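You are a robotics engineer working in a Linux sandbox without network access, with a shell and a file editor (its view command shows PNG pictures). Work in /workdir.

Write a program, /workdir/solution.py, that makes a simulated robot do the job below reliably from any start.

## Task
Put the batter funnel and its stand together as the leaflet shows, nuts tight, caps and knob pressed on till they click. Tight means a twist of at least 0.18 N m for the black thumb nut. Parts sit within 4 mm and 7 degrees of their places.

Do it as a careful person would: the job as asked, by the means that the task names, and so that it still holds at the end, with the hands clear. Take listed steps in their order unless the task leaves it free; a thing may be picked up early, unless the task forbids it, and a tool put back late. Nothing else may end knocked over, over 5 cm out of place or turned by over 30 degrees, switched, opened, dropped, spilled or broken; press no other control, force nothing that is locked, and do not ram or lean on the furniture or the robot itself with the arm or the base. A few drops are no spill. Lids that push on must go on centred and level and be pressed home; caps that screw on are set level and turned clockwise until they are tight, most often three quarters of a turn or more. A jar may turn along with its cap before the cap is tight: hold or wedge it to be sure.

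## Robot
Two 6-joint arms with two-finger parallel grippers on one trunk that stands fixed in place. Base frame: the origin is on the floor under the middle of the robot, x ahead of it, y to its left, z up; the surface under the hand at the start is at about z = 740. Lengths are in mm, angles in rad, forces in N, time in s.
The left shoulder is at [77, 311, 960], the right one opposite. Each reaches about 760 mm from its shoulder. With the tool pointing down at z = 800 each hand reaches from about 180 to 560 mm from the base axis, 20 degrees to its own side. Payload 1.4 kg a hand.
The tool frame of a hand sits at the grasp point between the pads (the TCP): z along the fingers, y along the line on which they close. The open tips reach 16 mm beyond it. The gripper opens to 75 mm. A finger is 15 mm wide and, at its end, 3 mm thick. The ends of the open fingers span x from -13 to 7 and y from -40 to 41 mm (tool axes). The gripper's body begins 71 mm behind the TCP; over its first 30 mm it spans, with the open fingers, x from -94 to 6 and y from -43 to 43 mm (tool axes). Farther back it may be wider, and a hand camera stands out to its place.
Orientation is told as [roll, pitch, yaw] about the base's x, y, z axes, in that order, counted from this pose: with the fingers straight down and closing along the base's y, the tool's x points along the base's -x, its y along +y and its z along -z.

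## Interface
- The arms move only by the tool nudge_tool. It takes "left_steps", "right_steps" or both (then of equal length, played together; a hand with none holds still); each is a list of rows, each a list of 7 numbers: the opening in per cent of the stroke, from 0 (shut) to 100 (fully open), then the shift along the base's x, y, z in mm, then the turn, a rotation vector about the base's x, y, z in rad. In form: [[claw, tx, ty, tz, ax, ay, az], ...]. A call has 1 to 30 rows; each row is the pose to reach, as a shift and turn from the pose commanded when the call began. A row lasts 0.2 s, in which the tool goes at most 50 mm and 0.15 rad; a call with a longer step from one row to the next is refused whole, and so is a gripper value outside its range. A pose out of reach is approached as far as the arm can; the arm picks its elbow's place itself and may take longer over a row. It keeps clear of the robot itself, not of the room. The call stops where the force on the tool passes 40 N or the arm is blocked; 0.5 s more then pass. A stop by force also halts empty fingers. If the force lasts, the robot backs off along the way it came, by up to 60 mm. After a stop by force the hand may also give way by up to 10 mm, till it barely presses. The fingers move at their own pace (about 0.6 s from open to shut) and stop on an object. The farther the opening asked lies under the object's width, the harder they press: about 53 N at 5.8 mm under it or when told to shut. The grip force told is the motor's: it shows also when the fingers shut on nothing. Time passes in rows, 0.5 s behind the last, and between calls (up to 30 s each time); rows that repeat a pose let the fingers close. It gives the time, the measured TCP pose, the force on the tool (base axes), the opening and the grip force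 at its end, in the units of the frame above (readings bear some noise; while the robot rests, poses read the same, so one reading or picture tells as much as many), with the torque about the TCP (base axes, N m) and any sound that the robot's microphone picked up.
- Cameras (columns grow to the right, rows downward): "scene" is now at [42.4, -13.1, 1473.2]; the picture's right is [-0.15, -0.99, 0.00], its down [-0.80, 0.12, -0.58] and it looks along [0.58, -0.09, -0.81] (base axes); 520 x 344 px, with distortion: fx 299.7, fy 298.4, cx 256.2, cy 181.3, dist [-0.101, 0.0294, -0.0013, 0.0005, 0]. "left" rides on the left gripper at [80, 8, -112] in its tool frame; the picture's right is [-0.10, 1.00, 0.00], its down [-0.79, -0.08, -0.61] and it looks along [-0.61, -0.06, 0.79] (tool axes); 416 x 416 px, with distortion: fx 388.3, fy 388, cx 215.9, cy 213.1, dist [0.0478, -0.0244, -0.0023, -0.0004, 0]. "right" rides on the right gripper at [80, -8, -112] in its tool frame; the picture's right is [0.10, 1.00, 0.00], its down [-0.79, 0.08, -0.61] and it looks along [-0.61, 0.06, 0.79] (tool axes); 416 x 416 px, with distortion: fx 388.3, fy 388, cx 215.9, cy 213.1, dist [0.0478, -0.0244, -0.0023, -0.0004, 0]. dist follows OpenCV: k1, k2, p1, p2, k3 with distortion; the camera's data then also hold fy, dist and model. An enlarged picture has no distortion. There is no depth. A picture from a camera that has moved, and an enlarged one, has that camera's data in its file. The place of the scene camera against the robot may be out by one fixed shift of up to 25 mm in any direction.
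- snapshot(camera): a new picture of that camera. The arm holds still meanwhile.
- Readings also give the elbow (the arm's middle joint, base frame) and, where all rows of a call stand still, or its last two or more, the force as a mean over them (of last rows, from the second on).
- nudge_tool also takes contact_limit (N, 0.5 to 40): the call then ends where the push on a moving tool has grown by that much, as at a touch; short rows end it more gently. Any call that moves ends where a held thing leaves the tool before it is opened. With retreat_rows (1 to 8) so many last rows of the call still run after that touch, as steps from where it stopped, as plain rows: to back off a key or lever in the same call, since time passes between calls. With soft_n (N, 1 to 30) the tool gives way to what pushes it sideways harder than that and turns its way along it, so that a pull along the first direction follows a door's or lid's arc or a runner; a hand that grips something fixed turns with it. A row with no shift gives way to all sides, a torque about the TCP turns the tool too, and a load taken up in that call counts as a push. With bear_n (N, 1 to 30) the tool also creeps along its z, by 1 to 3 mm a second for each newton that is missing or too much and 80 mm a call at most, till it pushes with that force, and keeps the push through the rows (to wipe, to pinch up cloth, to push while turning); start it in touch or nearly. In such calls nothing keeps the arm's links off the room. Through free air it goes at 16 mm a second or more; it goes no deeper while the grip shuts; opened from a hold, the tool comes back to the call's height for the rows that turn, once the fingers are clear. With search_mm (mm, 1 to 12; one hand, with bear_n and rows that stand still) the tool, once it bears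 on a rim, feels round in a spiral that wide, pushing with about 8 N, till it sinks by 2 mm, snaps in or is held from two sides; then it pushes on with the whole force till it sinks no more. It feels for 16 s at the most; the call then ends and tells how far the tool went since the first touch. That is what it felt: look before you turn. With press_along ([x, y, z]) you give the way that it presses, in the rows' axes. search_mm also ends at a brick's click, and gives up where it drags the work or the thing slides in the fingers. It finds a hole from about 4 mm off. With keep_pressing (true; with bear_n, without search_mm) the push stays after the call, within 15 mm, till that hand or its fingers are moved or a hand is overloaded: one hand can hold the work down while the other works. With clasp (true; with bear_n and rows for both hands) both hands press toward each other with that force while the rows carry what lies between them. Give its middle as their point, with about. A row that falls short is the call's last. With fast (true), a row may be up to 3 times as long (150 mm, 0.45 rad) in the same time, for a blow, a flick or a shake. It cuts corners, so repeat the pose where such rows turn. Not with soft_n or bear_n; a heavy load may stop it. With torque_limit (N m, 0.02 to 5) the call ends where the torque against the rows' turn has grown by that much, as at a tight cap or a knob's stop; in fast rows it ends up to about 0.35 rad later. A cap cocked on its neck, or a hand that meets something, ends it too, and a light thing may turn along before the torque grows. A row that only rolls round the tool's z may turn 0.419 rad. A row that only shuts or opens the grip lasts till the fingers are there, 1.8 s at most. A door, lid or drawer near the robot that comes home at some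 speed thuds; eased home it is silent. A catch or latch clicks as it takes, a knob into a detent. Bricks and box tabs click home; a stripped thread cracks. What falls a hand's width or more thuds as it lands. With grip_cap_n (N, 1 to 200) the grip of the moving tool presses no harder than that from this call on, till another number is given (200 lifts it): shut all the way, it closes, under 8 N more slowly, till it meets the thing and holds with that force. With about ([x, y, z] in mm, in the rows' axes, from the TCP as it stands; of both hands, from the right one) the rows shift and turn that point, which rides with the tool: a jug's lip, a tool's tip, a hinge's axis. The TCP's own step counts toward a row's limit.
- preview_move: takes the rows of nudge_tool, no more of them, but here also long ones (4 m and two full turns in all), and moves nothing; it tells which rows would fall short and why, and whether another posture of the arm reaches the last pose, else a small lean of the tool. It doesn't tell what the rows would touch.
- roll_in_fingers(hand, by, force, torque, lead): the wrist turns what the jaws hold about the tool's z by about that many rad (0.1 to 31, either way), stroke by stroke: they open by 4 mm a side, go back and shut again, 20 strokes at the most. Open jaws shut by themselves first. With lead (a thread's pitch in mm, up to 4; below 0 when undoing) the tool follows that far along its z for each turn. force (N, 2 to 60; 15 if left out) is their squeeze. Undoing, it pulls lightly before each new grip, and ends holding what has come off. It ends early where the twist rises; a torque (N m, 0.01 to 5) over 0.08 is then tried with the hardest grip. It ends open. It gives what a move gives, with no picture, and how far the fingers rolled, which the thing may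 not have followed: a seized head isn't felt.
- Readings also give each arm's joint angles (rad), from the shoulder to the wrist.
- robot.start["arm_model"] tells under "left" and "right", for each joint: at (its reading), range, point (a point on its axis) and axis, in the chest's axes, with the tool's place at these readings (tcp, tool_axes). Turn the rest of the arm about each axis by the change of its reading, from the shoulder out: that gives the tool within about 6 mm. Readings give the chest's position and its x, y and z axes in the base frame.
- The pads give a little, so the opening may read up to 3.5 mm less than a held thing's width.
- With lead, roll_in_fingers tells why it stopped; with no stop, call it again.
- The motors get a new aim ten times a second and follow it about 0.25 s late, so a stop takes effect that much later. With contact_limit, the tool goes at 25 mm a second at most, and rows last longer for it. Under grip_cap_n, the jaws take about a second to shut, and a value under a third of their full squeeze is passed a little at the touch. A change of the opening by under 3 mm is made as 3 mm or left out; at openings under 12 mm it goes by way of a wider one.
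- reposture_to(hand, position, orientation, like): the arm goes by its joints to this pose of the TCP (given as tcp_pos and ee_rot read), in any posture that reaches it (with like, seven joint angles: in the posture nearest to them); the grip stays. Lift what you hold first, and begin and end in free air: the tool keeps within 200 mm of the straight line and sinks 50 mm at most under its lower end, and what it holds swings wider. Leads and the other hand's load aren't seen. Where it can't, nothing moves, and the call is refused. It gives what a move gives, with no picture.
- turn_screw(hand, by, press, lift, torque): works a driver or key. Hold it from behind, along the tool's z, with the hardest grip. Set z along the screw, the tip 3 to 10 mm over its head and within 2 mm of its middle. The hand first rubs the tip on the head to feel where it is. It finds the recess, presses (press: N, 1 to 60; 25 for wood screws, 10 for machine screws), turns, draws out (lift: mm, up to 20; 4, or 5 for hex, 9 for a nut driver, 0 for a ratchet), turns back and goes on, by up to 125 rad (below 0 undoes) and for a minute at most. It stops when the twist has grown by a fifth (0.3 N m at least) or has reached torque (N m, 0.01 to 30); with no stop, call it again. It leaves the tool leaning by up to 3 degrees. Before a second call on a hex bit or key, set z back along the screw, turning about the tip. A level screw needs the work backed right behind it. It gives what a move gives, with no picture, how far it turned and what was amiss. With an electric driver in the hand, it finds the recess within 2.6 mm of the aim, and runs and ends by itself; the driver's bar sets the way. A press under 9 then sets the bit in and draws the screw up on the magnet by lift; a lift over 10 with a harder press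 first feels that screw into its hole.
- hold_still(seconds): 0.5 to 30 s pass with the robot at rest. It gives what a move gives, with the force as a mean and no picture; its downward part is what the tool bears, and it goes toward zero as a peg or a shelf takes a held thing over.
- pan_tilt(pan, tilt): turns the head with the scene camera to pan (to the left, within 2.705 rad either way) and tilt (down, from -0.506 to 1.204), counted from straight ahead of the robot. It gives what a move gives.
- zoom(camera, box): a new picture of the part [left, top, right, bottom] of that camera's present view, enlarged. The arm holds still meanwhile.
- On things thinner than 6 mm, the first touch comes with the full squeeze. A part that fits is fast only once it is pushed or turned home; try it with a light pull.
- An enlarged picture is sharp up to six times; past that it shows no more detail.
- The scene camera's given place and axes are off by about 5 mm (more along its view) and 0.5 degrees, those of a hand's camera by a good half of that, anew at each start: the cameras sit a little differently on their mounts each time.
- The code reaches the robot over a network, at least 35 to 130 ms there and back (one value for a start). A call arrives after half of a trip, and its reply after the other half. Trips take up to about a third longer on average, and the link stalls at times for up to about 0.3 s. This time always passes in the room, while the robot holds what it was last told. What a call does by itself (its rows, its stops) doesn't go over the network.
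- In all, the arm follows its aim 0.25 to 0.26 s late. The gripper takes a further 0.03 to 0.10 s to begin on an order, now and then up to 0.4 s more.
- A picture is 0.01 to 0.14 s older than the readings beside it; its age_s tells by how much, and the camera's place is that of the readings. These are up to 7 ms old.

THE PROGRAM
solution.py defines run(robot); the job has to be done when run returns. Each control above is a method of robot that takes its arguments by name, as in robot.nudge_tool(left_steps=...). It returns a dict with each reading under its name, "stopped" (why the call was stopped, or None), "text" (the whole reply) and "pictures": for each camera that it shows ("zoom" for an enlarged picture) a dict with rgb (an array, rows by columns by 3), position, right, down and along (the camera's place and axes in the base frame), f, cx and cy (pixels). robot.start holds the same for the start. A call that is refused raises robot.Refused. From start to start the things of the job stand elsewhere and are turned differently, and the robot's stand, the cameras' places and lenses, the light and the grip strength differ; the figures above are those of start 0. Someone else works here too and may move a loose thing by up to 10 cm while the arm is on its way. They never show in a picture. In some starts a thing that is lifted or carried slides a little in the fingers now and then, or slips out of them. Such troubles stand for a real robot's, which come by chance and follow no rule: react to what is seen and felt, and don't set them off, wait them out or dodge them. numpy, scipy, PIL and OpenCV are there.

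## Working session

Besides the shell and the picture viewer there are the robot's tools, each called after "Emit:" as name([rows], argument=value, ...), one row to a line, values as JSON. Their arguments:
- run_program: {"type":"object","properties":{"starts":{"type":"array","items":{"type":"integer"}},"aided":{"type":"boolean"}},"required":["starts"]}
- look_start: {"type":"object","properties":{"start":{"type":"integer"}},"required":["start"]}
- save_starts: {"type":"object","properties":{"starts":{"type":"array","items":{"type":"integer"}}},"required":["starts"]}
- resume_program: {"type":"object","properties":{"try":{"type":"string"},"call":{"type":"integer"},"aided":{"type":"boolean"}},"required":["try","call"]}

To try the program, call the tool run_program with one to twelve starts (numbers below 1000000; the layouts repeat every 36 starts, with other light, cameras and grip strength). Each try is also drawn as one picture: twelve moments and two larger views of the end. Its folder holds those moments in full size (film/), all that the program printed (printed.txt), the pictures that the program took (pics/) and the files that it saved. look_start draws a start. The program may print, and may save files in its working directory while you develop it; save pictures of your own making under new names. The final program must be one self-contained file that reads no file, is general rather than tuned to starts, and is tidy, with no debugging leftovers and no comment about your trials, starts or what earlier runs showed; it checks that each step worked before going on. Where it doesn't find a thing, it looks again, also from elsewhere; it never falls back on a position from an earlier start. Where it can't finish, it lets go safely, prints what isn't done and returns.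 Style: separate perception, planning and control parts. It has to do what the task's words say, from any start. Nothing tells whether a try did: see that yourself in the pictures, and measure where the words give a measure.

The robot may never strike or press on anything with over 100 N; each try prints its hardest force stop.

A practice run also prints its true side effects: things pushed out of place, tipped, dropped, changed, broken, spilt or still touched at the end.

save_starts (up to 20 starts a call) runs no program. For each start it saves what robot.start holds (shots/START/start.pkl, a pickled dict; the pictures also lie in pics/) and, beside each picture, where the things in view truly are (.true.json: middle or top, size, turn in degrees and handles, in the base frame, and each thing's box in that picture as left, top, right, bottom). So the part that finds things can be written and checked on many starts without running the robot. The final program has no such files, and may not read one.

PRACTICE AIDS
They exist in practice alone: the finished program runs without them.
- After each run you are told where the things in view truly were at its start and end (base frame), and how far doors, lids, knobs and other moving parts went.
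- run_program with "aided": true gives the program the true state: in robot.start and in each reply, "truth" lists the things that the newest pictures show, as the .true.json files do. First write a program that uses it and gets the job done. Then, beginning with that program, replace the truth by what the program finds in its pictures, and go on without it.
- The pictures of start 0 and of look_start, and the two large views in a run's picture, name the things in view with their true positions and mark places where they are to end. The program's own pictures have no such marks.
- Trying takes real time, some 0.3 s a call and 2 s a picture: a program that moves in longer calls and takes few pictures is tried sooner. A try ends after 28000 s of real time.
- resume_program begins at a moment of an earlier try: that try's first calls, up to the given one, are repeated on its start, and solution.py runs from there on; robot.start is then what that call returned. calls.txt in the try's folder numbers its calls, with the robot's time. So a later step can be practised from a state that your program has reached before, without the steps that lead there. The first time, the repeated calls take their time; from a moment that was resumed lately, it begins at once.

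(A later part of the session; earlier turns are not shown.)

```bash
cd /workdir; cat src/c_kinematics.py src/d_belief.py src/e_matching.py
```

```text
# ======================================================================================
# Model of an arm: yaw, shoulder, elbow, wrist pitch, wrist lean, roll
# ======================================================================================

SHOULDER_OUT, UPPER_ARM, FOREARM, WRIST_DROP = 20.0, 264.0, (245.0, 60.0), 74.0
WRIST_TO_TCP = np.array([-44.0, 0.0, -166.3])
FINGERS_DOWN = np.diag([-1.0, 1.0, -1.0])
JOINT_LOW = np.array([-2.0, -1.535, 0.42, -1.535, -1.535, -2.059])
JOINT_HIGH = np.array([2.0, 2.059, 3.054, 1.535, 1.535, 2.059])


def chain(q):
    """The tool's pose, and a point and the axis of each joint, for one set of joint angles or a stack of them.

    They are told about the point where the yaw axis is at the shoulder's height.
    """
    yaw = turning(EZ, q[..., 0])
    upper = yaw @ turning(EY, q[..., 1])
    lower = upper @ turning(EY, q[..., 2])
    pitched = lower @ turning(EY, q[..., 3] - np.pi)
    hand = pitched @ turning(EX, q[..., 4]) @ turning(EZ, q[..., 5])
    shoulder = SHOULDER_OUT * yaw[..., 0]
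    elbow = shoulder + UPPER_ARM * upper[..., 2]
    wrist = elbow + FOREARM[0] * lower[..., 2] - FOREARM[1] * lower[..., 0]
    knuckle = wrist - WRIST_DROP * pitched[..., 2]
    points = np.stack([0 * shoulder, shoulder, elbow, wrist, knuckle, knuckle], -2)
    axes = np.stack([yaw[..., 2], yaw[..., 1], yaw[..., 1], yaw[..., 1], pitched[..., 0], hand[..., 2]], -2)
    return pose(hand @ FINGERS_DOWN, knuckle + hand @ WRIST_TO_TCP), points, axes


def solve_joints(T, clip=False):
    """The joint angles for one tool pose or a stack of them; unless clipped, not a number where out of reach."""
    hand = T[..., :3, :3] @ FINGERS_DOWN
    knuckle = T[..., :3, 3] - hand @ WRIST_TO_TCP
    yaw = np.arctan2(knuckle[..., 1], knuckle[..., 0])
    c, s = np.cos(yaw)[..., None], np.sin(yaw)[..., None]
    out, across = c * hand[..., 0, :] + s * hand[..., 1, :], c * hand[..., 1, :] - s * hand[..., 0, :]
    pitch = np.arctan2(out[..., 2], hand[..., 2, 2])
    r = np.hypot(knuckle[..., 0], knuckle[..., 1]) + WRIST_DROP * np.sin(pitch) - SHOULDER_OUT
    z = knuckle[..., 2] + WRIST_DROP * np.cos(pitch)
    forearm = np.hypot(*FOREARM)
    cosine = (r * r + z * z - UPPER_ARM ** 2 - forearm ** 2) / (2 * UPPER_ARM * forearm)
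    bend = np.arccos(np.where(np.abs(cosine) <= 1, cosine, np.sign(cosine) if clip else np.nan))
    shoulder = np.arctan2(r, z) - np.arctan2(forearm * np.sin(bend), UPPER_ARM + forearm * np.cos(bend))
    elbow = bend + np.arctan2(FOREARM[1], FOREARM[0])
    return np.stack([yaw, shoulder, elbow, pitch + np.pi - shoulder - elbow,
                     -np.arcsin(np.clip(across[..., 2], -1, 1)), np.arctan2(across[..., 0], across[..., 1])], -1)


def travel(a, b):
    """The length of the tool's way between two sets of joint angles at its fastest, 1 rad counting as 335 mm."""
    T = chain(np.linspace(a, b, 7))[0]
    turns = np.arccos(np.clip(((T[1:, :3, :3] * T[:-1, :3, :3]).sum((1, 2)) - 1) / 2, -1, 1))
    return 6 * max(np.linalg.norm(np.diff(T[:, :3, 3], axis=0), axis=1).max(), 335 * turns.max())


def joint_room(q):
    """How far the nearest joint is from its limit; below zero where the pose can't be had."""
    return np.nan_to_num(np.minimum(q - JOINT_LOW, JOINT_HIGH - q).min(-1), nan=-1.0)


def jacobian(q, at):
    """The shift of a point (told in the tool's frame) and the tool's turn for a turn of each joint."""
    T, points, axes = chain(q)
    return np.c_[np.cross(axes, apply(T, at) - points), axes].T


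def weight_torques(q):
    """What the arm's own weight asks of each joint (N m)."""
    T, points, axes = chain(q)
    masses = [(1.2, points[1:3].mean(0), 1), (1.0, points[2:4].mean(0), 2), (0.45, points[3], 2),
              (0.4, points[4], 3), (0.7, apply(T, [-40, 0, -90]), 5)]
    total = np.zeros(6)
    for mass, centre, last in masses:
        arm = centre - points[:last + 1]
        total[:last + 1] += mass * 9.81e-3 * (arm[:, 0] * axes[:last + 1, 1] - arm[:, 1] * axes[:last + 1, 0])
    return total


def tool_axes(heading, pitch):
    """The tool's axes with the fingers closing level and leaning by pitch toward the heading."""
    return turning(EZ, heading) @ turning(-EY, pitch) @ FINGERS_DOWN
# ======================================================================================
# Perception: what is believed about arms, cameras and parts (one Kalman filter)
# ======================================================================================


class Belief:
    """The estimates of all quantities that pictures can correct, with their joint covariance."""

    def __init__(self):
        self.P = np.zeros((0, 0))
        self.members = []

    def enlist(self, member, covariance):
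        start = len(self.P)
        self.P = np.pad(self.P, (0, len(covariance)))
        self.P[start:, start:] = covariance
        self.members.append(member)
        return slice(start, len(self.P))

    def save(self):
        return [m.value for m in self.members]

    def restore(self, saved, change=None):
        for member, value in zip(self.members, saved):
            member.value = value if change is None else member.changed(value, change[member.at])

    def redefine(self, at, rows, noise):
        """Make the errors at this place a linear function of all present errors, plus noise."""
        cross = rows @ self.P
        own = cross @ rows.T + noise
        self.P[at, :], self.P[:, at] = cross, cross.T
        self.P[at, at] = own


class Frame:
    """A pose relative to a parent frame (or the world), corrected by a twist in its own axes."""

    def __init__(self, belief, value, covariance, parent=None):
        self.belief, self.value, self.parent = belief, value, parent
        self.at = belief.enlist(self, covariance)

    @staticmethod
    def changed(value, twist):
        return value @ small_pose(twist)

    @property
    def T(self):
        return self.value if self.parent is None else self.parent.T @ self.value

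    def sensitivity(self):
        """The frame's twist in the world for each error of the belief."""
        M = np.zeros((6, len(self.belief.P))) if self.parent is None else self.parent.sensitivity()
        M[:, self.at] += adjoint(self.T)
        return M

    def relative_to(self, other):
        """The twist of this frame against another, in its own axes, for each error of the belief."""
        M = self.sensitivity() if other is None else self.sensitivity() - other.sensitivity()
        return adjoint(inverse(self.T)) @ M

    def doubt(self, other, point=(0, 0, 0)):
        """The covariance of a point of this frame against another frame, in the world's axes."""
        Z = self.T[:3, :3] @ np.c_[np.eye(3), -skew(point)] @ self.relative_to(other)
        return Z @ self.belief.P @ Z.T

    def hand_over(self, parent, noise):
        """From now on the frame rides with another parent."""
        T = self.T
        self.belief.redefine(self.at, self.relative_to(parent), noise)
        self.parent, self.value = parent, T if parent is None else inverse(parent.T) @ T

    def reset(self, T, covariance, parent=None):
        self.belief.redefine(self.at, np.zeros((6, len(self.belief.P))), covariance)
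        self.parent, self.value = parent, T if parent is None else inverse(parent.T) @ T

    def loosen(self, noise):
        self.belief.P[self.at, self.at] += noise


class Body(Frame):
    def __init__(self, belief, shape, value, covariance, parent=None):
        super().__init__(belief, value, covariance, parent)
        self.shape = shape


class Solid:
    """A shape that pictures don't correct: it rides with a frame or stands in the world."""

    def __init__(self, shape, frame=None):
        self.shape, self.frame = shape, frame

    @property
    def T(self):
        return np.eye(4) if self.frame is None else self.frame.T


class ArmErrors:
    """Where the tool truly is for given motor angles.

    The errors are a shift and a tilt of the arm's foot, the joints' offsets, their give under the arm's
    weight, and a small rest that is renewed as the arm travels.
    """

    SHIFT, TILT, OFFSET, SAG, REST = slice(0, 3), slice(3, 6), slice(6, 12), slice(12, 18), slice(18, 24)
    REST_SPREAD = spread(0.5, 0.0015)

    def __init__(self, belief, base, foot, q):
        self.belief, self.base, self.foot, self.q = belief, base, foot, q
        self.value = np.zeros(24)
        sigma = np.r_[[12.0] * 3, [0.002] * 3, 0.012, 0.015, 0.02, 0.06, 0.04, 0.05,
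                      0, 0.002, 0.002, 0.01, 0.01, 0, np.sqrt(np.diag(self.REST_SPREAD))]
        self.at = belief.enlist(self, np.diag(sigma ** 2))
        self._memo = (None, None, None, None)

    @staticmethod
    def changed(value, change):
        return value + change

    def root(self):
        return self.base.T @ pose(rot(self.value[self.TILT]), self.foot + self.value[self.SHIFT])

    def _bend(self, q):
        return self.value[self.OFFSET] + self.value[self.SAG] * weight_torques(q)

    def pose_at(self, q):
        return self.root() @ chain(q + self._bend(q))[0] @ small_pose(self.value[self.REST])

    def joints_for(self, T):
        """The motor angles that truly bring the tool to the pose T."""
        true = solve_joints(inverse(self.root()) @ T @ inverse(small_pose(self.value[self.REST])))
        if np.isnan(true).any():
            return true
        return true - self._bend(true - self._bend(true))

    def rough_joints_for(self, poses):
        """As joints_for, but for a stack of poses and with the sag as it is now."""
        return solve_joints(inverse(self.root()) @ poses) - self._bend(self.q)

    def rough_chain(self, q):
        """The chain in the world for a stack of motor angles, with the sag as it is now."""
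        root = self.root()
        T, points, axes = chain(q + self._bend(self.q))
        return root @ T, apply(root, points), axes @ root[:3, :3].T

    @property
    def T(self):
        key = (self.value, self.q, self.base.value)
        if any(a is not b for a, b in zip(key, self._memo)):
            self._memo = (*key, self.pose_at(self.q))
        return self._memo[3]

    def sensitivity(self):
        root = self.root()
        _, points, axes = chain(self.q + self._bend(self.q))
        joints = adjoint(root) @ np.c_[np.cross(points, axes), axes].T
        M = self.base.sensitivity()
        M[:, self.at] = np.c_[adjoint(root), joints, joints * weight_torques(self.q), adjoint(self.T)]
        return M

    def read(self, q):
        """Take new motor angles; the farther the arm has gone, the less is known of the rest."""
        self.forget(np.exp(-np.linalg.norm(q - self.q) / 0.8))
        self.q = q

    def forget(self, keep, scale=1.0):
        at = slice(self.at.start + self.REST.start, self.at.stop)
        rows = np.zeros((6, len(self.belief.P)))
        rows[:, at] = keep * np.eye(6)
        self.belief.redefine(at, rows, (1 - keep ** 2) * scale ** 2 * self.REST_SPREAD)
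        self.value = np.r_[self.value[:self.REST.start], keep * self.value[self.REST]]
# ======================================================================================
# Perception: fitting the edges of known shapes to a picture
# ======================================================================================


class Lens:
    """How a camera, in the place where it is believed to be, maps the world to pixels."""

    def __init__(self, data, camera):
        self.camera, self.T = camera, camera.T
        self.size = np.array(np.shape(data["rgb"])[1::-1])
        self.f = np.array([data["f"], data.get("fy", data["f"])])
        self.centre = np.array([data["cx"], data["cy"]])
        self.dist = np.array(data.get("dist", np.zeros(5)), float)

    def depth(self, X):
        return (np.asarray(X, float) - self.T[:3, 3]) @ self.T[:3, 2]

    def project(self, X):
        P = (np.asarray(X, float) - self.T[:3, 3]) @ self.T[:3, :3]
        x, y = np.moveaxis(P[..., :2] / np.maximum(P[..., 2:], 1.0), -1, 0)
        if self.dist.any():
            k1, k2, p1, p2, k3 = self.dist
            r = np.minimum(x * x + y * y, 2.0)
            gain = 1 + r * (k1 + r * (k2 + r * k3))
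            x, y = (x * gain + 2 * p1 * x * y + p2 * (r + 2 * x * x), y * gain + p1 * (r + 2 * y * y) + 2 * p2 * x * y)
        return np.stack([x, y], -1) * self.f + self.centre

    def inside(self, X, border=3):
        u = self.project(X)
        return (self.depth(X) > 20) & (u > border).all(-1) & (u < self.size - 1 - border).all(-1)

    def rays(self, u):
        lens = np.array([[self.f[0], 0, self.centre[0]], [0, self.f[1], self.centre[1]], [0, 0, 1]])
        flat = cv2.undistortPoints(np.asarray(u, float).reshape(-1, 1, 2), lens, self.dist)[:, 0]
        return unit(np.c_[flat, np.ones(len(flat))] @ self.T[:3, :3].T)

    def on_level(self, u, z):
        rays = self.rays(u)
        return self.T[:3, 3] + rays * ((z - self.T[2, 3]) / rays[:, 2])[:, None]


class Picture(Lens):
    def __init__(self, data, camera):
        super().__init__(data, camera)
        self.rgb = np.asarray(data["rgb"])
        self.tones = (np.sqrt(self.rgb / np.float32(np.percentile(self.rgb, 98) + 20)) * 200).astype(np.float32)
        self.smooth = cv2.GaussianBlur(self.tones, (0, 0), 0.8)
        self._maps = {}

    def edge_maps(self, shrink):
        """How much each pixel of the shrunk picture looks like an edge, for eight directions of its normal."""
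        if shrink not in self._maps:
            small = cv2.resize(self.smooth, None, fx=1 / shrink, fy=1 / shrink, interpolation=cv2.INTER_AREA)
            gx, gy = cv2.Sobel(small, cv2.CV_32F, 1, 0) / 8, cv2.Sobel(small, cv2.CV_32F, 0, 1) / 8
            xx, xy, yy = (gx * gx).sum(2), (gx * gy).sum(2), (gy * gy).sum(2)
            maps = []
            for a in np.arange(8, dtype=np.float32) * np.float32(np.pi / 8):
                across = np.maximum(np.cos(a) ** 2 * xx + np.sin(2 * a) * xy + np.sin(a) ** 2 * yy, 0)
                edge = np.maximum(np.sqrt(across) - 1.5 * np.sqrt(np.maximum(xx + yy - across, 0)), 0)
                maps.append(cv2.GaussianBlur(edge / (edge + 6), (0, 0), 0.9))
            self._maps[shrink] = np.array(maps)
        return self._maps[shrink]

    def nearest_edges(self, u, normals, reach):
        """The offset of the likeliest edge along each normal, and a weight that is zero where there is none."""
        offsets = np.arange(-reach - 1.5, reach + 1.6, 0.5)
        profile = 0
        for aside in (-1.3, 0.0, 1.3):
            line = (u + aside * normals[:, ::-1] * [-1, 1])[:, None] + offsets[:, None] * normals[:, None]
            profile = profile + cv2.remap(self.smooth, line.astype(np.float32), None, cv2.INTER_CUBIC,
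                                          borderMode=cv2.BORDER_REPLICATE) / 3
        slope = np.linalg.norm(profile[:, 4:] - profile[:, :-4], axis=2) / 2
        before, here, after = slope[:, :-2], slope[:, 1:-1], slope[:, 2:]
        offsets = offsets[3:-3]
        strength = np.where((here >= before) & (here > after) & (here > 1.5), here / (here + 6), 0)
        pick = np.arange(len(u)), (strength * np.exp(-0.5 * (offsets / (0.6 * reach)) ** 2)).argmax(1)
        fine = 0.25 * (before - after)[pick] / np.minimum((before - 2 * here + after)[pick], -1e-6)
        return offsets[pick[1]] + np.clip(fine, -0.5, 0.5), strength[pick]


def unhidden(X, eye, bodies):
    """Which of the world points X are hidden from the eye by none of the bodies."""
    seen = np.ones(len(X), bool)
    if len(X):
        low, high = np.minimum(X.min(0), eye), np.maximum(X.max(0), eye)
        for body in bodies:
            corners = apply(body.T, body.shape.corners)
            if (corners.max(0) > low).all() and (corners.min(0) < high).all():
                back = inverse(body.T)
                seen[seen] = ~body.shape.blocks(apply(back, X[seen]), apply(back, eye))
    return seen


def visible_edges(picture, body, others, spacing):
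    """Samples (rows of Shape.edges) of the body's edges that the picture should show."""
    T, eye = body.T, picture.T[:3, 3]
    own_eye = apply(inverse(T), eye)
    rows = body.shape.edges(own_eye, spacing * np.linalg.norm(own_eye - body.shape.middle) / picture.f[0])
    rows = rows[picture.inside(apply(T, rows[:, :3]))]
    blockers = [body] + [b for b in others if b is not body]
    return rows[unhidden(apply(T, rows[:, :3] + 0.25 * rows[:, 6:9]), eye, blockers)]


def edge_geometry(picture, T, rows):
    """Where the samples lie in the picture, their outward normals there, and their motion for a twist of the body."""
    X = apply(T, rows[:, :3])
    u = picture.project(X)
    by_shift = np.stack([(picture.project(X + 0.01 * axis) - u) / 0.01 for axis in T[:3, :3].T], -1)
    tangent = unit(np.einsum("nij,nj->ni", by_shift, rows[:, 3:6]))
    normals = tangent[:, ::-1] * [-1, 1]
    normals *= np.where(np.einsum("ni,nij,nj->n", normals, by_shift, rows[:, 6:9]) < 0, -1, 1)[:, None]
    return u, normals, np.concatenate([by_shift, np.cross(rows[:, None, :3], by_shift)], 2)


def search_offset(picture, u, normals, motion):
    """Among the errors x ~ N(0, 1) that move the samples u by motion @ x, the one that suits the picture best."""
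    _, size, axes = np.linalg.svd(motion.reshape(-1, motion.shape[2]) / np.sqrt(len(u)), full_matrices=False)
    axes, size = axes[size > 0.7], size[size > 0.7]
    if len(size) == 0:
        return np.zeros(motion.shape[2])
    keep = np.linspace(0, len(u) - 1, min(len(u), 240)).astype(int)
    u, flat = u[keep], (motion[keep] @ axes.T).reshape(-1, len(size)).T
    direction = np.rint(np.arctan2(normals[keep, 1], normals[keep, 0]) / (np.pi / 8)).astype(int) % 8
    rng = np.random.default_rng(0)
    shrink = int(np.clip(2 ** np.round(np.log2(size[0] / 5)), 1, 8))
    x = 1.3 * rng.standard_normal((int(np.clip(60 * np.prod(1 + size[:3] / (2 * shrink)), 300, 5000)), len(size)))
    x[0] = 0
    for shrink in [s for s in (8, 8, 4, 4, 2, 2, 1, 1, 1) if s <= shrink]:
        maps = picture.edge_maps(shrink)
        where = np.rint((u + (x @ flat).reshape(len(x), -1, 2) + 0.5) / shrink - 0.5).astype(int)
        score = maps[direction, np.clip(where[..., 1], 0, maps.shape[1] - 1),
                     np.clip(where[..., 0], 0, maps.shape[2] - 1)].mean(1)
        best = x[np.argsort(-score * np.exp(-0.012 * (x * x).sum(1)))[:40]]
        jitter = np.minimum(0.7 * shrink / size, 0.5) * rng.standard_normal((600, len(size)))
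        x = np.vstack([best, np.repeat(best, 15, 0) + jitter])
    return best[0] @ axes


@dataclass
class Match:
    """A fit of bodies to a picture: the share of their edges that was found, and what it would do to the belief."""

    score: float = 0.0
    count: int = 0
    surprise: float = 0.0
    belief: Belief = None
    change: np.ndarray = None
    shrinkage: np.ndarray = None
    hits: dict = field(default_factory=dict)

    def score_of(self, body):
        hits = self.hits.get(body, ())
        return np.mean(hits) if len(hits) >= 12 else 0.0

    def accept(self, least=0.45):
        good = self.score >= least and self.count >= 12
        if good:
            self.belief.restore(self.belief.save(), self.change)
            self.belief.P -= (self.shrinkage + self.shrinkage.T) / 2
        return good


def edge_information(G, offsets, weights, outline, scale):
    """The normal equations of one body's edges, allowing for outlines that seem a little too wide or narrow."""
    J = np.c_[G, outline]
    H, b = J.T @ (J * weights[:, None]), J.T @ (weights * offsets)
    own = H[6, 6] + 1 / (0.3 ** 2 + (0.06 * scale) ** 2)
    H, b = H[:6, :6] - np.outer(H[:6, 6], H[6, :6]) / own, b[:6] - H[:6, 6] * b[6] / own
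    damping = np.linalg.inv(np.eye(6) + H @ spread(0.07, 0.0006))
    return damping @ H, damping @ b


def match(picture, bodies, others=()):
    """Fit the bodies' edges to the picture, within what the belief allows. The belief stays as it is."""
    belief, camera = picture.camera.belief, picture.camera
    picture.T, saved = camera.T, belief.save()
    blockers = list(bodies) + [b for b in others if b not in bodies]
    seen = [(b, visible_edges(picture, b, blockers, 6)) for b in bodies]
    seen = [(b, rows) for b, rows in seen if len(rows) >= 4]
    if not seen:
        return Match()
    bodies = [b for b, _ in seen]
    Z = np.vstack([b.relative_to(camera) for b in bodies])
    units = np.tile([1, 1, 1, 100, 100, 100], len(bodies))
    variance, axes = np.linalg.eigh(Z @ belief.P @ Z.T * np.outer(units, units))
    axes, sigma = axes[:, variance > 1e-6], np.sqrt(variance[variance > 1e-6])
    twists = (axes * sigma / units[:, None]).reshape(len(bodies), 6, -1)
    gain = belief.P @ Z.T @ (units[:, None] * axes / sigma)

    parts = [edge_geometry(picture, b.T, rows) for b, rows in seen]
    x = search_offset(picture, np.vstack([p[0] for p in parts]), np.vstack([p[1] for p in parts]),
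                      np.vstack([p[2] @ B for p, B in zip(parts, twists)]))
    for turn, reach in enumerate((5, 4, 3, 2.5, 2.5)):
        belief.restore(saved, gain @ x)
        picture.T = camera.T
        if turn in (0, 2):
            samples = [visible_edges(picture, b, blockers, 4) for b in bodies]
        found = []
        for body, rows, B in zip(bodies, samples, twists):
            if len(rows):
                u, normals, motion = edge_geometry(picture, body.T, rows)
                scale = picture.f[0] / max(picture.depth(apply(body.T, body.shape.middle)), 50)
                found.append((np.einsum("ni,nij->nj", normals, motion), *picture.nearest_edges(u, normals, reach),
                              rows[:, 9], scale, B, body))
        start = x
        for _ in range(3):
            H, b = np.eye(len(x)), np.zeros(len(x))
            for G, offsets, strength, outline, scale, B, _ in found:
                weights = 2 * strength / (1 + ((offsets - G @ B @ (x - start)) / (0.25 * reach)) ** 2)
                A, pull = edge_information(G, offsets, weights, outline, scale)
                H += B.T @ A @ B
                b += B.T @ (pull + A @ B @ start)
            x = np.linalg.solve(H, b)
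    belief.restore(saved)
    picture.T = camera.T
    if not found:
        return Match()
    hits = {body: (np.abs(offsets - G @ B @ (x - start)) < 0.9 + 0.1 * scale) * np.minimum(strength / 0.33, 1)
            for G, offsets, strength, _, scale, B, body in found}
    every = np.concatenate(list(hits.values()))
    return Match(every.mean(), len(every), float(np.sqrt(x @ x)), belief, gain @ x,
                 gain @ (np.eye(len(x)) - np.linalg.inv(H)) @ gain.T, hits)
```

```bash
cd /workdir; cat src/f_scene.py src/g_planning.py
```

```text
# ======================================================================================
# Perception: the board and the parts on it
# ======================================================================================

FIXED = np.zeros((6, 6))


class Part(Body):
    """One part of the job: not found yet, loose, in a hand or fitted."""

    def __init__(self, belief, kind):
        super().__init__(belief, kind.shape, np.eye(4), FIXED)
        self.kind, self.state = kind, "missing"

    @property
    def middle(self):
        return apply(self.T, self.shape.middle)

    def play(self, shift, turn, axes=np.eye(3), about=None):
        """The covariance of shifts and turns along these world axes, about a point of the part (else its middle)."""
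        A = adjoint(pose(self.T[:3, :3].T @ axes, self.shape.middle if about is None else about))
        if self.kind.turns == 0:
            A[5] = 0
        return A @ spread(shift, turn) @ A.T

    def lay(self, T, shift, yaw, tilt=0.012):
        """Believe that the part lies loose about here."""
        self.reset(T, FIXED)
        self.loosen(self.play([shift, shift, 0.6], [tilt, tilt, yaw]))
        self.state = "loose"


def chroma(rgb):
    """Each pixel's logarithmic red and blue against its green."""
    logs = np.log(np.asarray(rgb, np.float32) + 6)
    return logs[..., [0, 2]] - logs[..., 1:2]


def find_board(picture):
    """The pose of the board's middle that best explains the wood colour in a picture, or None."""
    cell = 5.0
    x, y = np.meshgrid(np.arange(50, 950, cell), np.arange(-900, 900, cell), indexing="ij")
    u = picture.project(np.stack([x, y, np.full_like(x, BOARD_Z)], -1)).astype(np.float32)
    tint = chroma(cv2.GaussianBlur(picture.rgb, (0, 0), 1.0)) @ np.float32([1, -1])
    wood = cv2.remap(np.float32(tint - np.median(tint) > 0.35), u, None, cv2.INTER_LINEAR)
    cells = np.stack(np.meshgrid(np.arange(-260, 261, cell), np.arange(-500, 501, cell), indexing="ij"), -1)
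    best = (0.45, None)
    for yaw in np.radians(np.arange(-12, 13, 2)):
        local = cells @ turning(EZ, yaw)[:2, :2]
        plate = (local > PLATE.low[:2]).all(-1) & (local < PLATE.high[:2]).all(-1)
        template = np.float32((np.abs(local) < BOARD_HALF).all(-1) & ~plate)
        _, score, _, (column, row) = cv2.minMaxLoc(cv2.matchTemplate(wood, template, cv2.TM_CCOEFF_NORMED))
        if score > best[0]:
            best = (score, pose(turning(EZ, yaw), [x[row, column] + 260, y[row, column] + 500, 0]))
    return best[1]


class Scene:
    """Everything on the table, as far as it is known."""

    def __init__(self, rig):
        belief = rig.belief
        self.rig = rig
        self.plate = Body(belief, PLATE, pose(p=PLATE_Z * EZ), FIXED)
        self.board = Body(belief, BOARD, np.eye(4), spread([1.0, 1.0, 0.5], [0.0005, 0.0005, 0.002]))
        self.holders = Body(belief, HOLDERS, np.eye(4), spread([0.7, 0.7, 0.2], 0.0005), self.board)
        self.floors = [self.board, Solid(TABLE), Solid(PLATFORM, rig.base)]
        self.fixtures = self.floors + [self.plate, self.holders, Solid(LEAFLET), Solid(TOWEL)]
        self.parts = [Part(belief, KINDS[place.kind]) for place in PLACES]

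    def obstacles(self, but=None):
        return self.fixtures + [p for p in self.parts if p.state in ("loose", "fitted") and p is not but]

    def blockers(self):
        known = [p for p in self.parts if p.state != "missing"]
        return [self.board, self.plate, self.holders, *known, *self.rig.hands]

    def floor_at(self, X):
        """The height of the plate, board or table under these points."""
        X = np.asarray(X)[..., :2]
        on_plate = ((X > PLATE.low[:2]) & (X < PLATE.high[:2])).all(-1)
        return np.where(on_plate, PLATE_Z, np.where((np.abs(X) < BOARD_HALF).all(-1), BOARD_Z, TABLE_Z))

    def look(self, eye, bodies, points=None, margin=15.0):
        """Take a picture with a hand's camera or the head's, enlarged round the points, and fit the bodies to it."""
        picture = eye.picture(None if points is None else zoom_box(eye.view(), np.atleast_2d(points), margin))
        fit = match(picture, bodies, self.blockers())
        trace('look', picture, bodies, self.blockers(), fit)  #DEV
        return fit
# ======================================================================================
# Planning: free room, routes, grips and regrips
# ======================================================================================

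SPARE_OPENING = 14.0
PITCH_STEP = np.radians(10)


def clearance(centres, radii, bodies, far=30.0):
    """For each set of balls in a stack, the smallest gap to any of the bodies (at most far)."""
    flat, radii = centres.reshape(-1, 3), np.tile(radii, len(centres))
    gaps = np.full(len(flat), far)
    low, high = flat.min(0) - radii.max() - far, flat.max(0) + radii.max() + far
    for body in bodies:
        T, shape = body.T, body.shape
        corners = apply(T, shape.corners)
        if (corners.max(0) > low).all() and (corners.min(0) < high).all():
            local = apply(inverse(T), flat)
            outside = np.maximum(np.abs(local - shape.middle) - (shape.high - shape.middle), 0)
            near = np.flatnonzero(np.sqrt((outside * outside).sum(1)) - radii < gaps)
            if len(near):
                gaps[near] = np.minimum(gaps[near], shape.distance(local[near]) - radii[near])
    return gaps.reshape(len(centres), -1).min(1)


def arm_balls(arm, q, balls):
    """Centres and radii of the balls that ride with the tool and of those round the links, for a stack of angles."""
    T, points, axes = arm.rough_chain(q)
    shoulder, elbow, wrist, knuckle = np.moveaxis(points[:, 1:5], 1, 0)
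    links = [knuckle + 62 * axes[:, 4], (knuckle + wrist) / 2, *np.linspace(wrist, elbow, 6), (shoulder + elbow) / 2]
    return (np.concatenate([apply(T, balls[:, :3]), np.stack(links, 1)], 1),
            np.r_[balls[:, 3], np.full(len(links), 44.0)])


def gaps_between(centres, radii, other_centres, other_radii):
    """For each set of balls in a stack, the smallest gap to one other set of balls."""
    gaps = cdist(centres.reshape(-1, 3), other_centres) - other_radii
    return (gaps.min(1).reshape(len(centres), -1) - radii).min(1)


class Room:
    """What one arm, with these balls riding on its tool, has to keep clear of."""

    def __init__(self, arm, balls, bodies, other=None):
        self.arm, self.balls, self.bodies, self.other = arm, balls, bodies, other

    def gaps(self, q):
        centres, radii = arm_balls(self.arm, np.asarray(q), self.balls)
        gaps = clearance(centres, radii, self.bodies)
        return gaps if self.other is None else np.minimum(gaps, gaps_between(centres, radii, *self.other) - 10)

    def route(self, goal, margin=20.0):
        """The corners of a free way in joint space from where the arm is to the goal, or None."""
        ends = np.array([self.arm.q, goal])
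        end_gaps, end_tools = self.gaps(ends), self.arm.rough_chain(ends)[0]

        def free(q):
            away = cdist(self.arm.rough_chain(q)[0][:, :3, 3], end_tools[:, :3, 3])
            return self.gaps(q) > np.minimum((end_gaps - 1.5 + 0.2 * away).min(1), margin)

        def passable(a, b):
            q = np.linspace(a, b, int(travel(a, b) / 12) + 2)
            return free(q[2::5] if len(q) > 10 else q).all() and free(q).all()

        if passable(*ends):
            return [goal]
        rng = np.random.default_rng(0)
        inward = unit((self.arm.root()[:3, 3] - end_tools[:, :3, 3]) * [1, 1, 0])
        raised = [self.arm.rough_joints_for(moved(end_tools, up * EZ + back * inward))
                  for up in (0, 35, 80, 140, 200) for back in (0, 60, 140) if up or back]
        mixed = ends[0] + rng.uniform(-0.1, 1.1, (160, 1)) * (ends[1] - ends[0])
        nodes = np.vstack(raised + [mixed + rng.normal([0, -0.3, 0, 0, 0, 0], 0.3, mixed.shape)])
        nodes = nodes[joint_room(nodes) > 0.05]
        nodes = np.vstack([ends, nodes[free(nodes)]])
        scaled = nodes * [450, 450, 350, 335, 335, 250]
        lengths = cdist(scaled, scaled) + 80
        lengths[0, 1] = lengths[1, 0] = np.inf
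        known = set()
        for _ in range(250):
            before = dijkstra(lengths, indices=0, return_predecessors=True)[1]
            path = [1]
            while path[-1] > 0:
                path.append(before[path[-1]])
            if path[-1] < 0:
                break
            for a, b in zip(path, path[1:]):
                if (a, b) not in known and not passable(nodes[a], nodes[b]):
                    lengths[a, b] = lengths[b, a] = np.inf
                    break
                known.add((a, b))
            else:
                return list(nodes[path[-2::-1]])
        return None


def strain(q):
    """A cost for postures near the joints' limits and with a stretched elbow."""
    room = joint_room(q)
    cost = 2 * np.maximum(0.9 - q[..., 2], 0) + 3 * np.maximum(0.3 - room, 0) + 0.15 * (q[..., 4:] ** 2).sum(-1)
    return np.where(room > 0.06, cost, np.inf)


def way_out(T):
    """The tool's poses on leaving a part that it held at T: up first, then back to where the camera sees it."""
    back = -T[..., :3, 2]
    return np.array([moved(T, up * EZ + away * back) for up, away in ((0, 0), (10, 0), (20, 0), (20, 20), (20, 42))])


@dataclass
class Grips:
    """Poses of the tool in a part's frame. Those that differ in pitch alone follow each other in rows."""

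    T: np.ndarray
    pitch: np.ndarray
    cost: np.ndarray
    width: float
    row: int


@lru_cache(None)
def grips_for(kind):
    pitches = np.arange(-17, 19) * PITCH_STEP if kind.turns == 0 else np.arange(-3, 10) * PITCH_STEP
    poses, cost = [], []
    for (point, heading, width), out in itertools.product(kind.holds, (-6, -3, 0, 3)):
        R = tool_axes(heading, pitches)
        poses.append(pose(R, point - R @ (PAD + out * EZ)))
        cost += [0.012 * (out + 6) ** 2] * len(pitches)
    poses, balls = np.concatenate(poses), hand_balls(round(width + SPARE_OPENING))
    fits = clearance(apply(poses, balls[:, :3]), balls[:, 3], [Solid(kind.shape)]) > 1.5
    return Grips(poses, np.resize(pitches, len(poses)), np.where(fits, cost, np.inf), width, len(pitches))


def grips_like(kind, T, leeway):
    """The grip T, and what it would be if the part were turned between the pads by up to the leeway."""
    turns = np.linspace(-leeway, leeway, 7) if leeway > 0.05 else np.zeros(1)
    poses = T @ pose(p=PAD) @ pose(turning(EY, turns)) @ pose(p=-PAD)
    return Grips(poses, 0 * turns, 5 * np.abs(turns), kind.holds[0][2], len(turns))


class Reach:
    """What each grip costs one arm on a part in a given pose. Collisions are checked in full only on demand."""

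    def __init__(self, arm, kind, grips, T, lift, floors, bodies, extra=0.0):
        self.arm, self.part_pose = arm, T
        self.room = Room(arm, hand_balls(round(min(grips.width + SPARE_OPENING, FULL_OPENING))), bodies)
        self.tools = (T @ kind.symmetries) @ grips.T[:, None]
        self.cost = np.full(self.tools.shape[:2], np.inf)
        self.cost[:] = (grips.cost + extra)[:, None]
        self.cost[self.tools[..., 2, 2] > 0.3] = np.inf
        for rise in (0, lift):
            left = np.isfinite(self.cost)
            self.cost[left] += strain(arm.rough_joints_for(moved(self.tools[left], rise * EZ))) / 2
        left = np.isfinite(self.cost)
        if left.any():
            balls = self.room.balls[ConvexHull(self.room.balls[:, :3]).vertices]
            low = clearance(apply(self.tools[left], balls[:, :3]), balls[:, 3], floors, far=2.0) < 1
            self.cost[left] += np.where(low, np.inf, 0)
        self.checked = np.zeros(len(self.cost), bool)

    @property
    def least(self):
        return self.cost.min(1)

    def check(self, grip):
        self.checked[grip] = True
        turns = np.flatnonzero(np.isfinite(self.cost[grip]))
        q = self.arm.rough_joints_for(way_out(self.tools[grip, turns]))
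        gaps = np.where(joint_room(q) > 0.04, self.room.gaps(np.nan_to_num(q).reshape(-1, 6)).reshape(len(q), -1), 0)
        tight = 0.25 * np.maximum(4 - gaps[0], 0) + 0.15 * np.maximum(10 - gaps[2:].min(0), 0)
        self.cost[grip, turns] += np.where(gaps.min(0) > 1, tight, np.inf)

    def tool(self, grip):
        return self.tools[grip, self.cost[grip].argmin()]

    def best(self):
        """The tool's pose for the cheapest grip that is free, or None."""
        while np.isfinite(self.least.min()):
            grip = self.least.argmin()
            if self.checked[grip]:
                return self.tool(grip)
            self.check(grip)
        return None


@dataclass
class Stop:
    """A pose on a part's way to its place, with each hand's reach there."""

    reaches: list
    leeway: float = 0.0

    def taking(self):
        return np.concatenate([reach.least for reach in self.reaches])

    def leaving(self, row):
        """For each grip: the cost of letting the part go here, and the grip whose tool pose serves for it."""
        costs, steps = self.taking(), int(self.leeway / PITCH_STEP)
        index, shifts = np.arange(len(costs)), np.arange(-steps, steps + 1)[:, None]
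        near = index - index % row + (index + shifts) % row
        options = costs[near] + 5 * PITCH_STEP * np.abs(shifts)
        return options.min(0), near[options.argmin(0), index]


def cheapest_way(start, stopovers, goal, row):
    """The cost and the first move (hand's number, tool's pose, next stop) of the best way through up to two stopovers."""
    stops = [start, *stopovers, goal]
    takes, leaves = [s.taking() for s in stops], [s.leaving(row) for s in stops]
    count = len(takes[0]) // len(start.reaches)
    moves = np.array([(take + [cost for cost, _ in leaves]).min(1) for take in takes]) + 6.0
    for _ in range(400):
        total = moves[0, :, None] + moves + moves[:, -1]
        np.fill_diagonal(total, moves[0] + moves[:, -1])
        total[[0, -1]] = total[:, [0, -1]] = np.inf
        total[-1, -1] = moves[0, -1]
        if not np.isfinite(total.min()):
            break
        path = list(dict.fromkeys([0, *np.unravel_index(total.argmin(), total.shape), len(stops) - 1]))
        grips = [(takes[a] + leaves[b][0]).argmin() for a, b in zip(path, path[1:])]
        used = [use for a, b, g in zip(path, path[1:], grips) for use in ((a, g), (b, leaves[b][1][g]))]
        unchecked = [(i, g) for i, g in dict.fromkeys(used) if not stops[i].reaches[g // count].checked[g % count]]
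        if not unchecked:
            hand = grips[0] // count
            return total.min(), hand, start.reaches[hand].tool(grips[0] % count), stops[path[1]]
        for i, g in unchecked:
            stops[i].reaches[g // count].check(g % count)
            takes[i], leaves[i] = stops[i].taking(), stops[i].leaving(row)
            moves[i] = (takes[i] + [cost for cost, _ in leaves]).min(1) + 6.0
            moves[:, i] = (takes + leaves[i][0]).min(1) + 6.0
    return np.inf, None, None, None


def camera_poses(arm, mount, focus, distances, pitches):
    """Tool poses that aim the hand's camera at a point, a little beyond the fingertips, and their joint angles."""
    heading, pitch, distance = (a.ravel() for a in np.meshgrid(np.arange(20) * np.pi / 10, pitches, distances))
    R = tool_axes(heading, pitch)
    tools = pose(R, focus - R @ unit([-0.48, 0, 0.88]) * distance[:, None] - R @ mount[:3, 3])
    q = arm.rough_joints_for(tools)
    return tools[joint_room(q) > 0.12], q[joint_room(q) > 0.12]


def side_views(hand, room, first_eye, focus, bodies, blockers):
    """Joint angles, the best first, at which a hand's camera adds most to another eye's view of bodies at a point."""
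    tools, q = camera_poses(hand.tool, hand.camera.value, focus, (235, 290, 360, 450), (-0.1, 0.2, 0.5, 0.8))
    if len(q) == 0:
        return []
    eyes = apply(tools, hand.camera.value[:3, 3])
    rays, distance = unit(focus - eyes), np.linalg.norm(focus - eyes, axis=1)
    worth = (1 - (rays @ unit(focus - first_eye)) ** 2) / np.sqrt(distance) * np.exp(-0.1 * np.abs(q - hand.tool.q).max(1))
    worth *= room.gaps(q) > 22
    links = room.other[0][-9:]
    ranked = []
    for k in [k for k in np.argsort(-worth)[:45] if worth[k] > 0]:
        if cdist(np.linspace(eyes[k], focus, 20), links).min() > 45:
            counts = []
            for body in bodies:
                rows = body.shape.edges(apply(inverse(body.T), eyes[k]), 3.0)
                X = apply(body.T, rows[:, :3] + 0.25 * rows[:, 6:9])
                X = X[np.linalg.norm(X - focus, axis=1) < 22 + bodies[0].shape.high[1]]
                counts.append(unhidden(X[:200], eyes[k], [b for b in blockers if b is not hand]).mean() if len(X) else 1)
            ranked.append((worth[k] * min(counts), k))
    return [q[k] for value, k in sorted(ranked, reverse=True) if value > 0]
```

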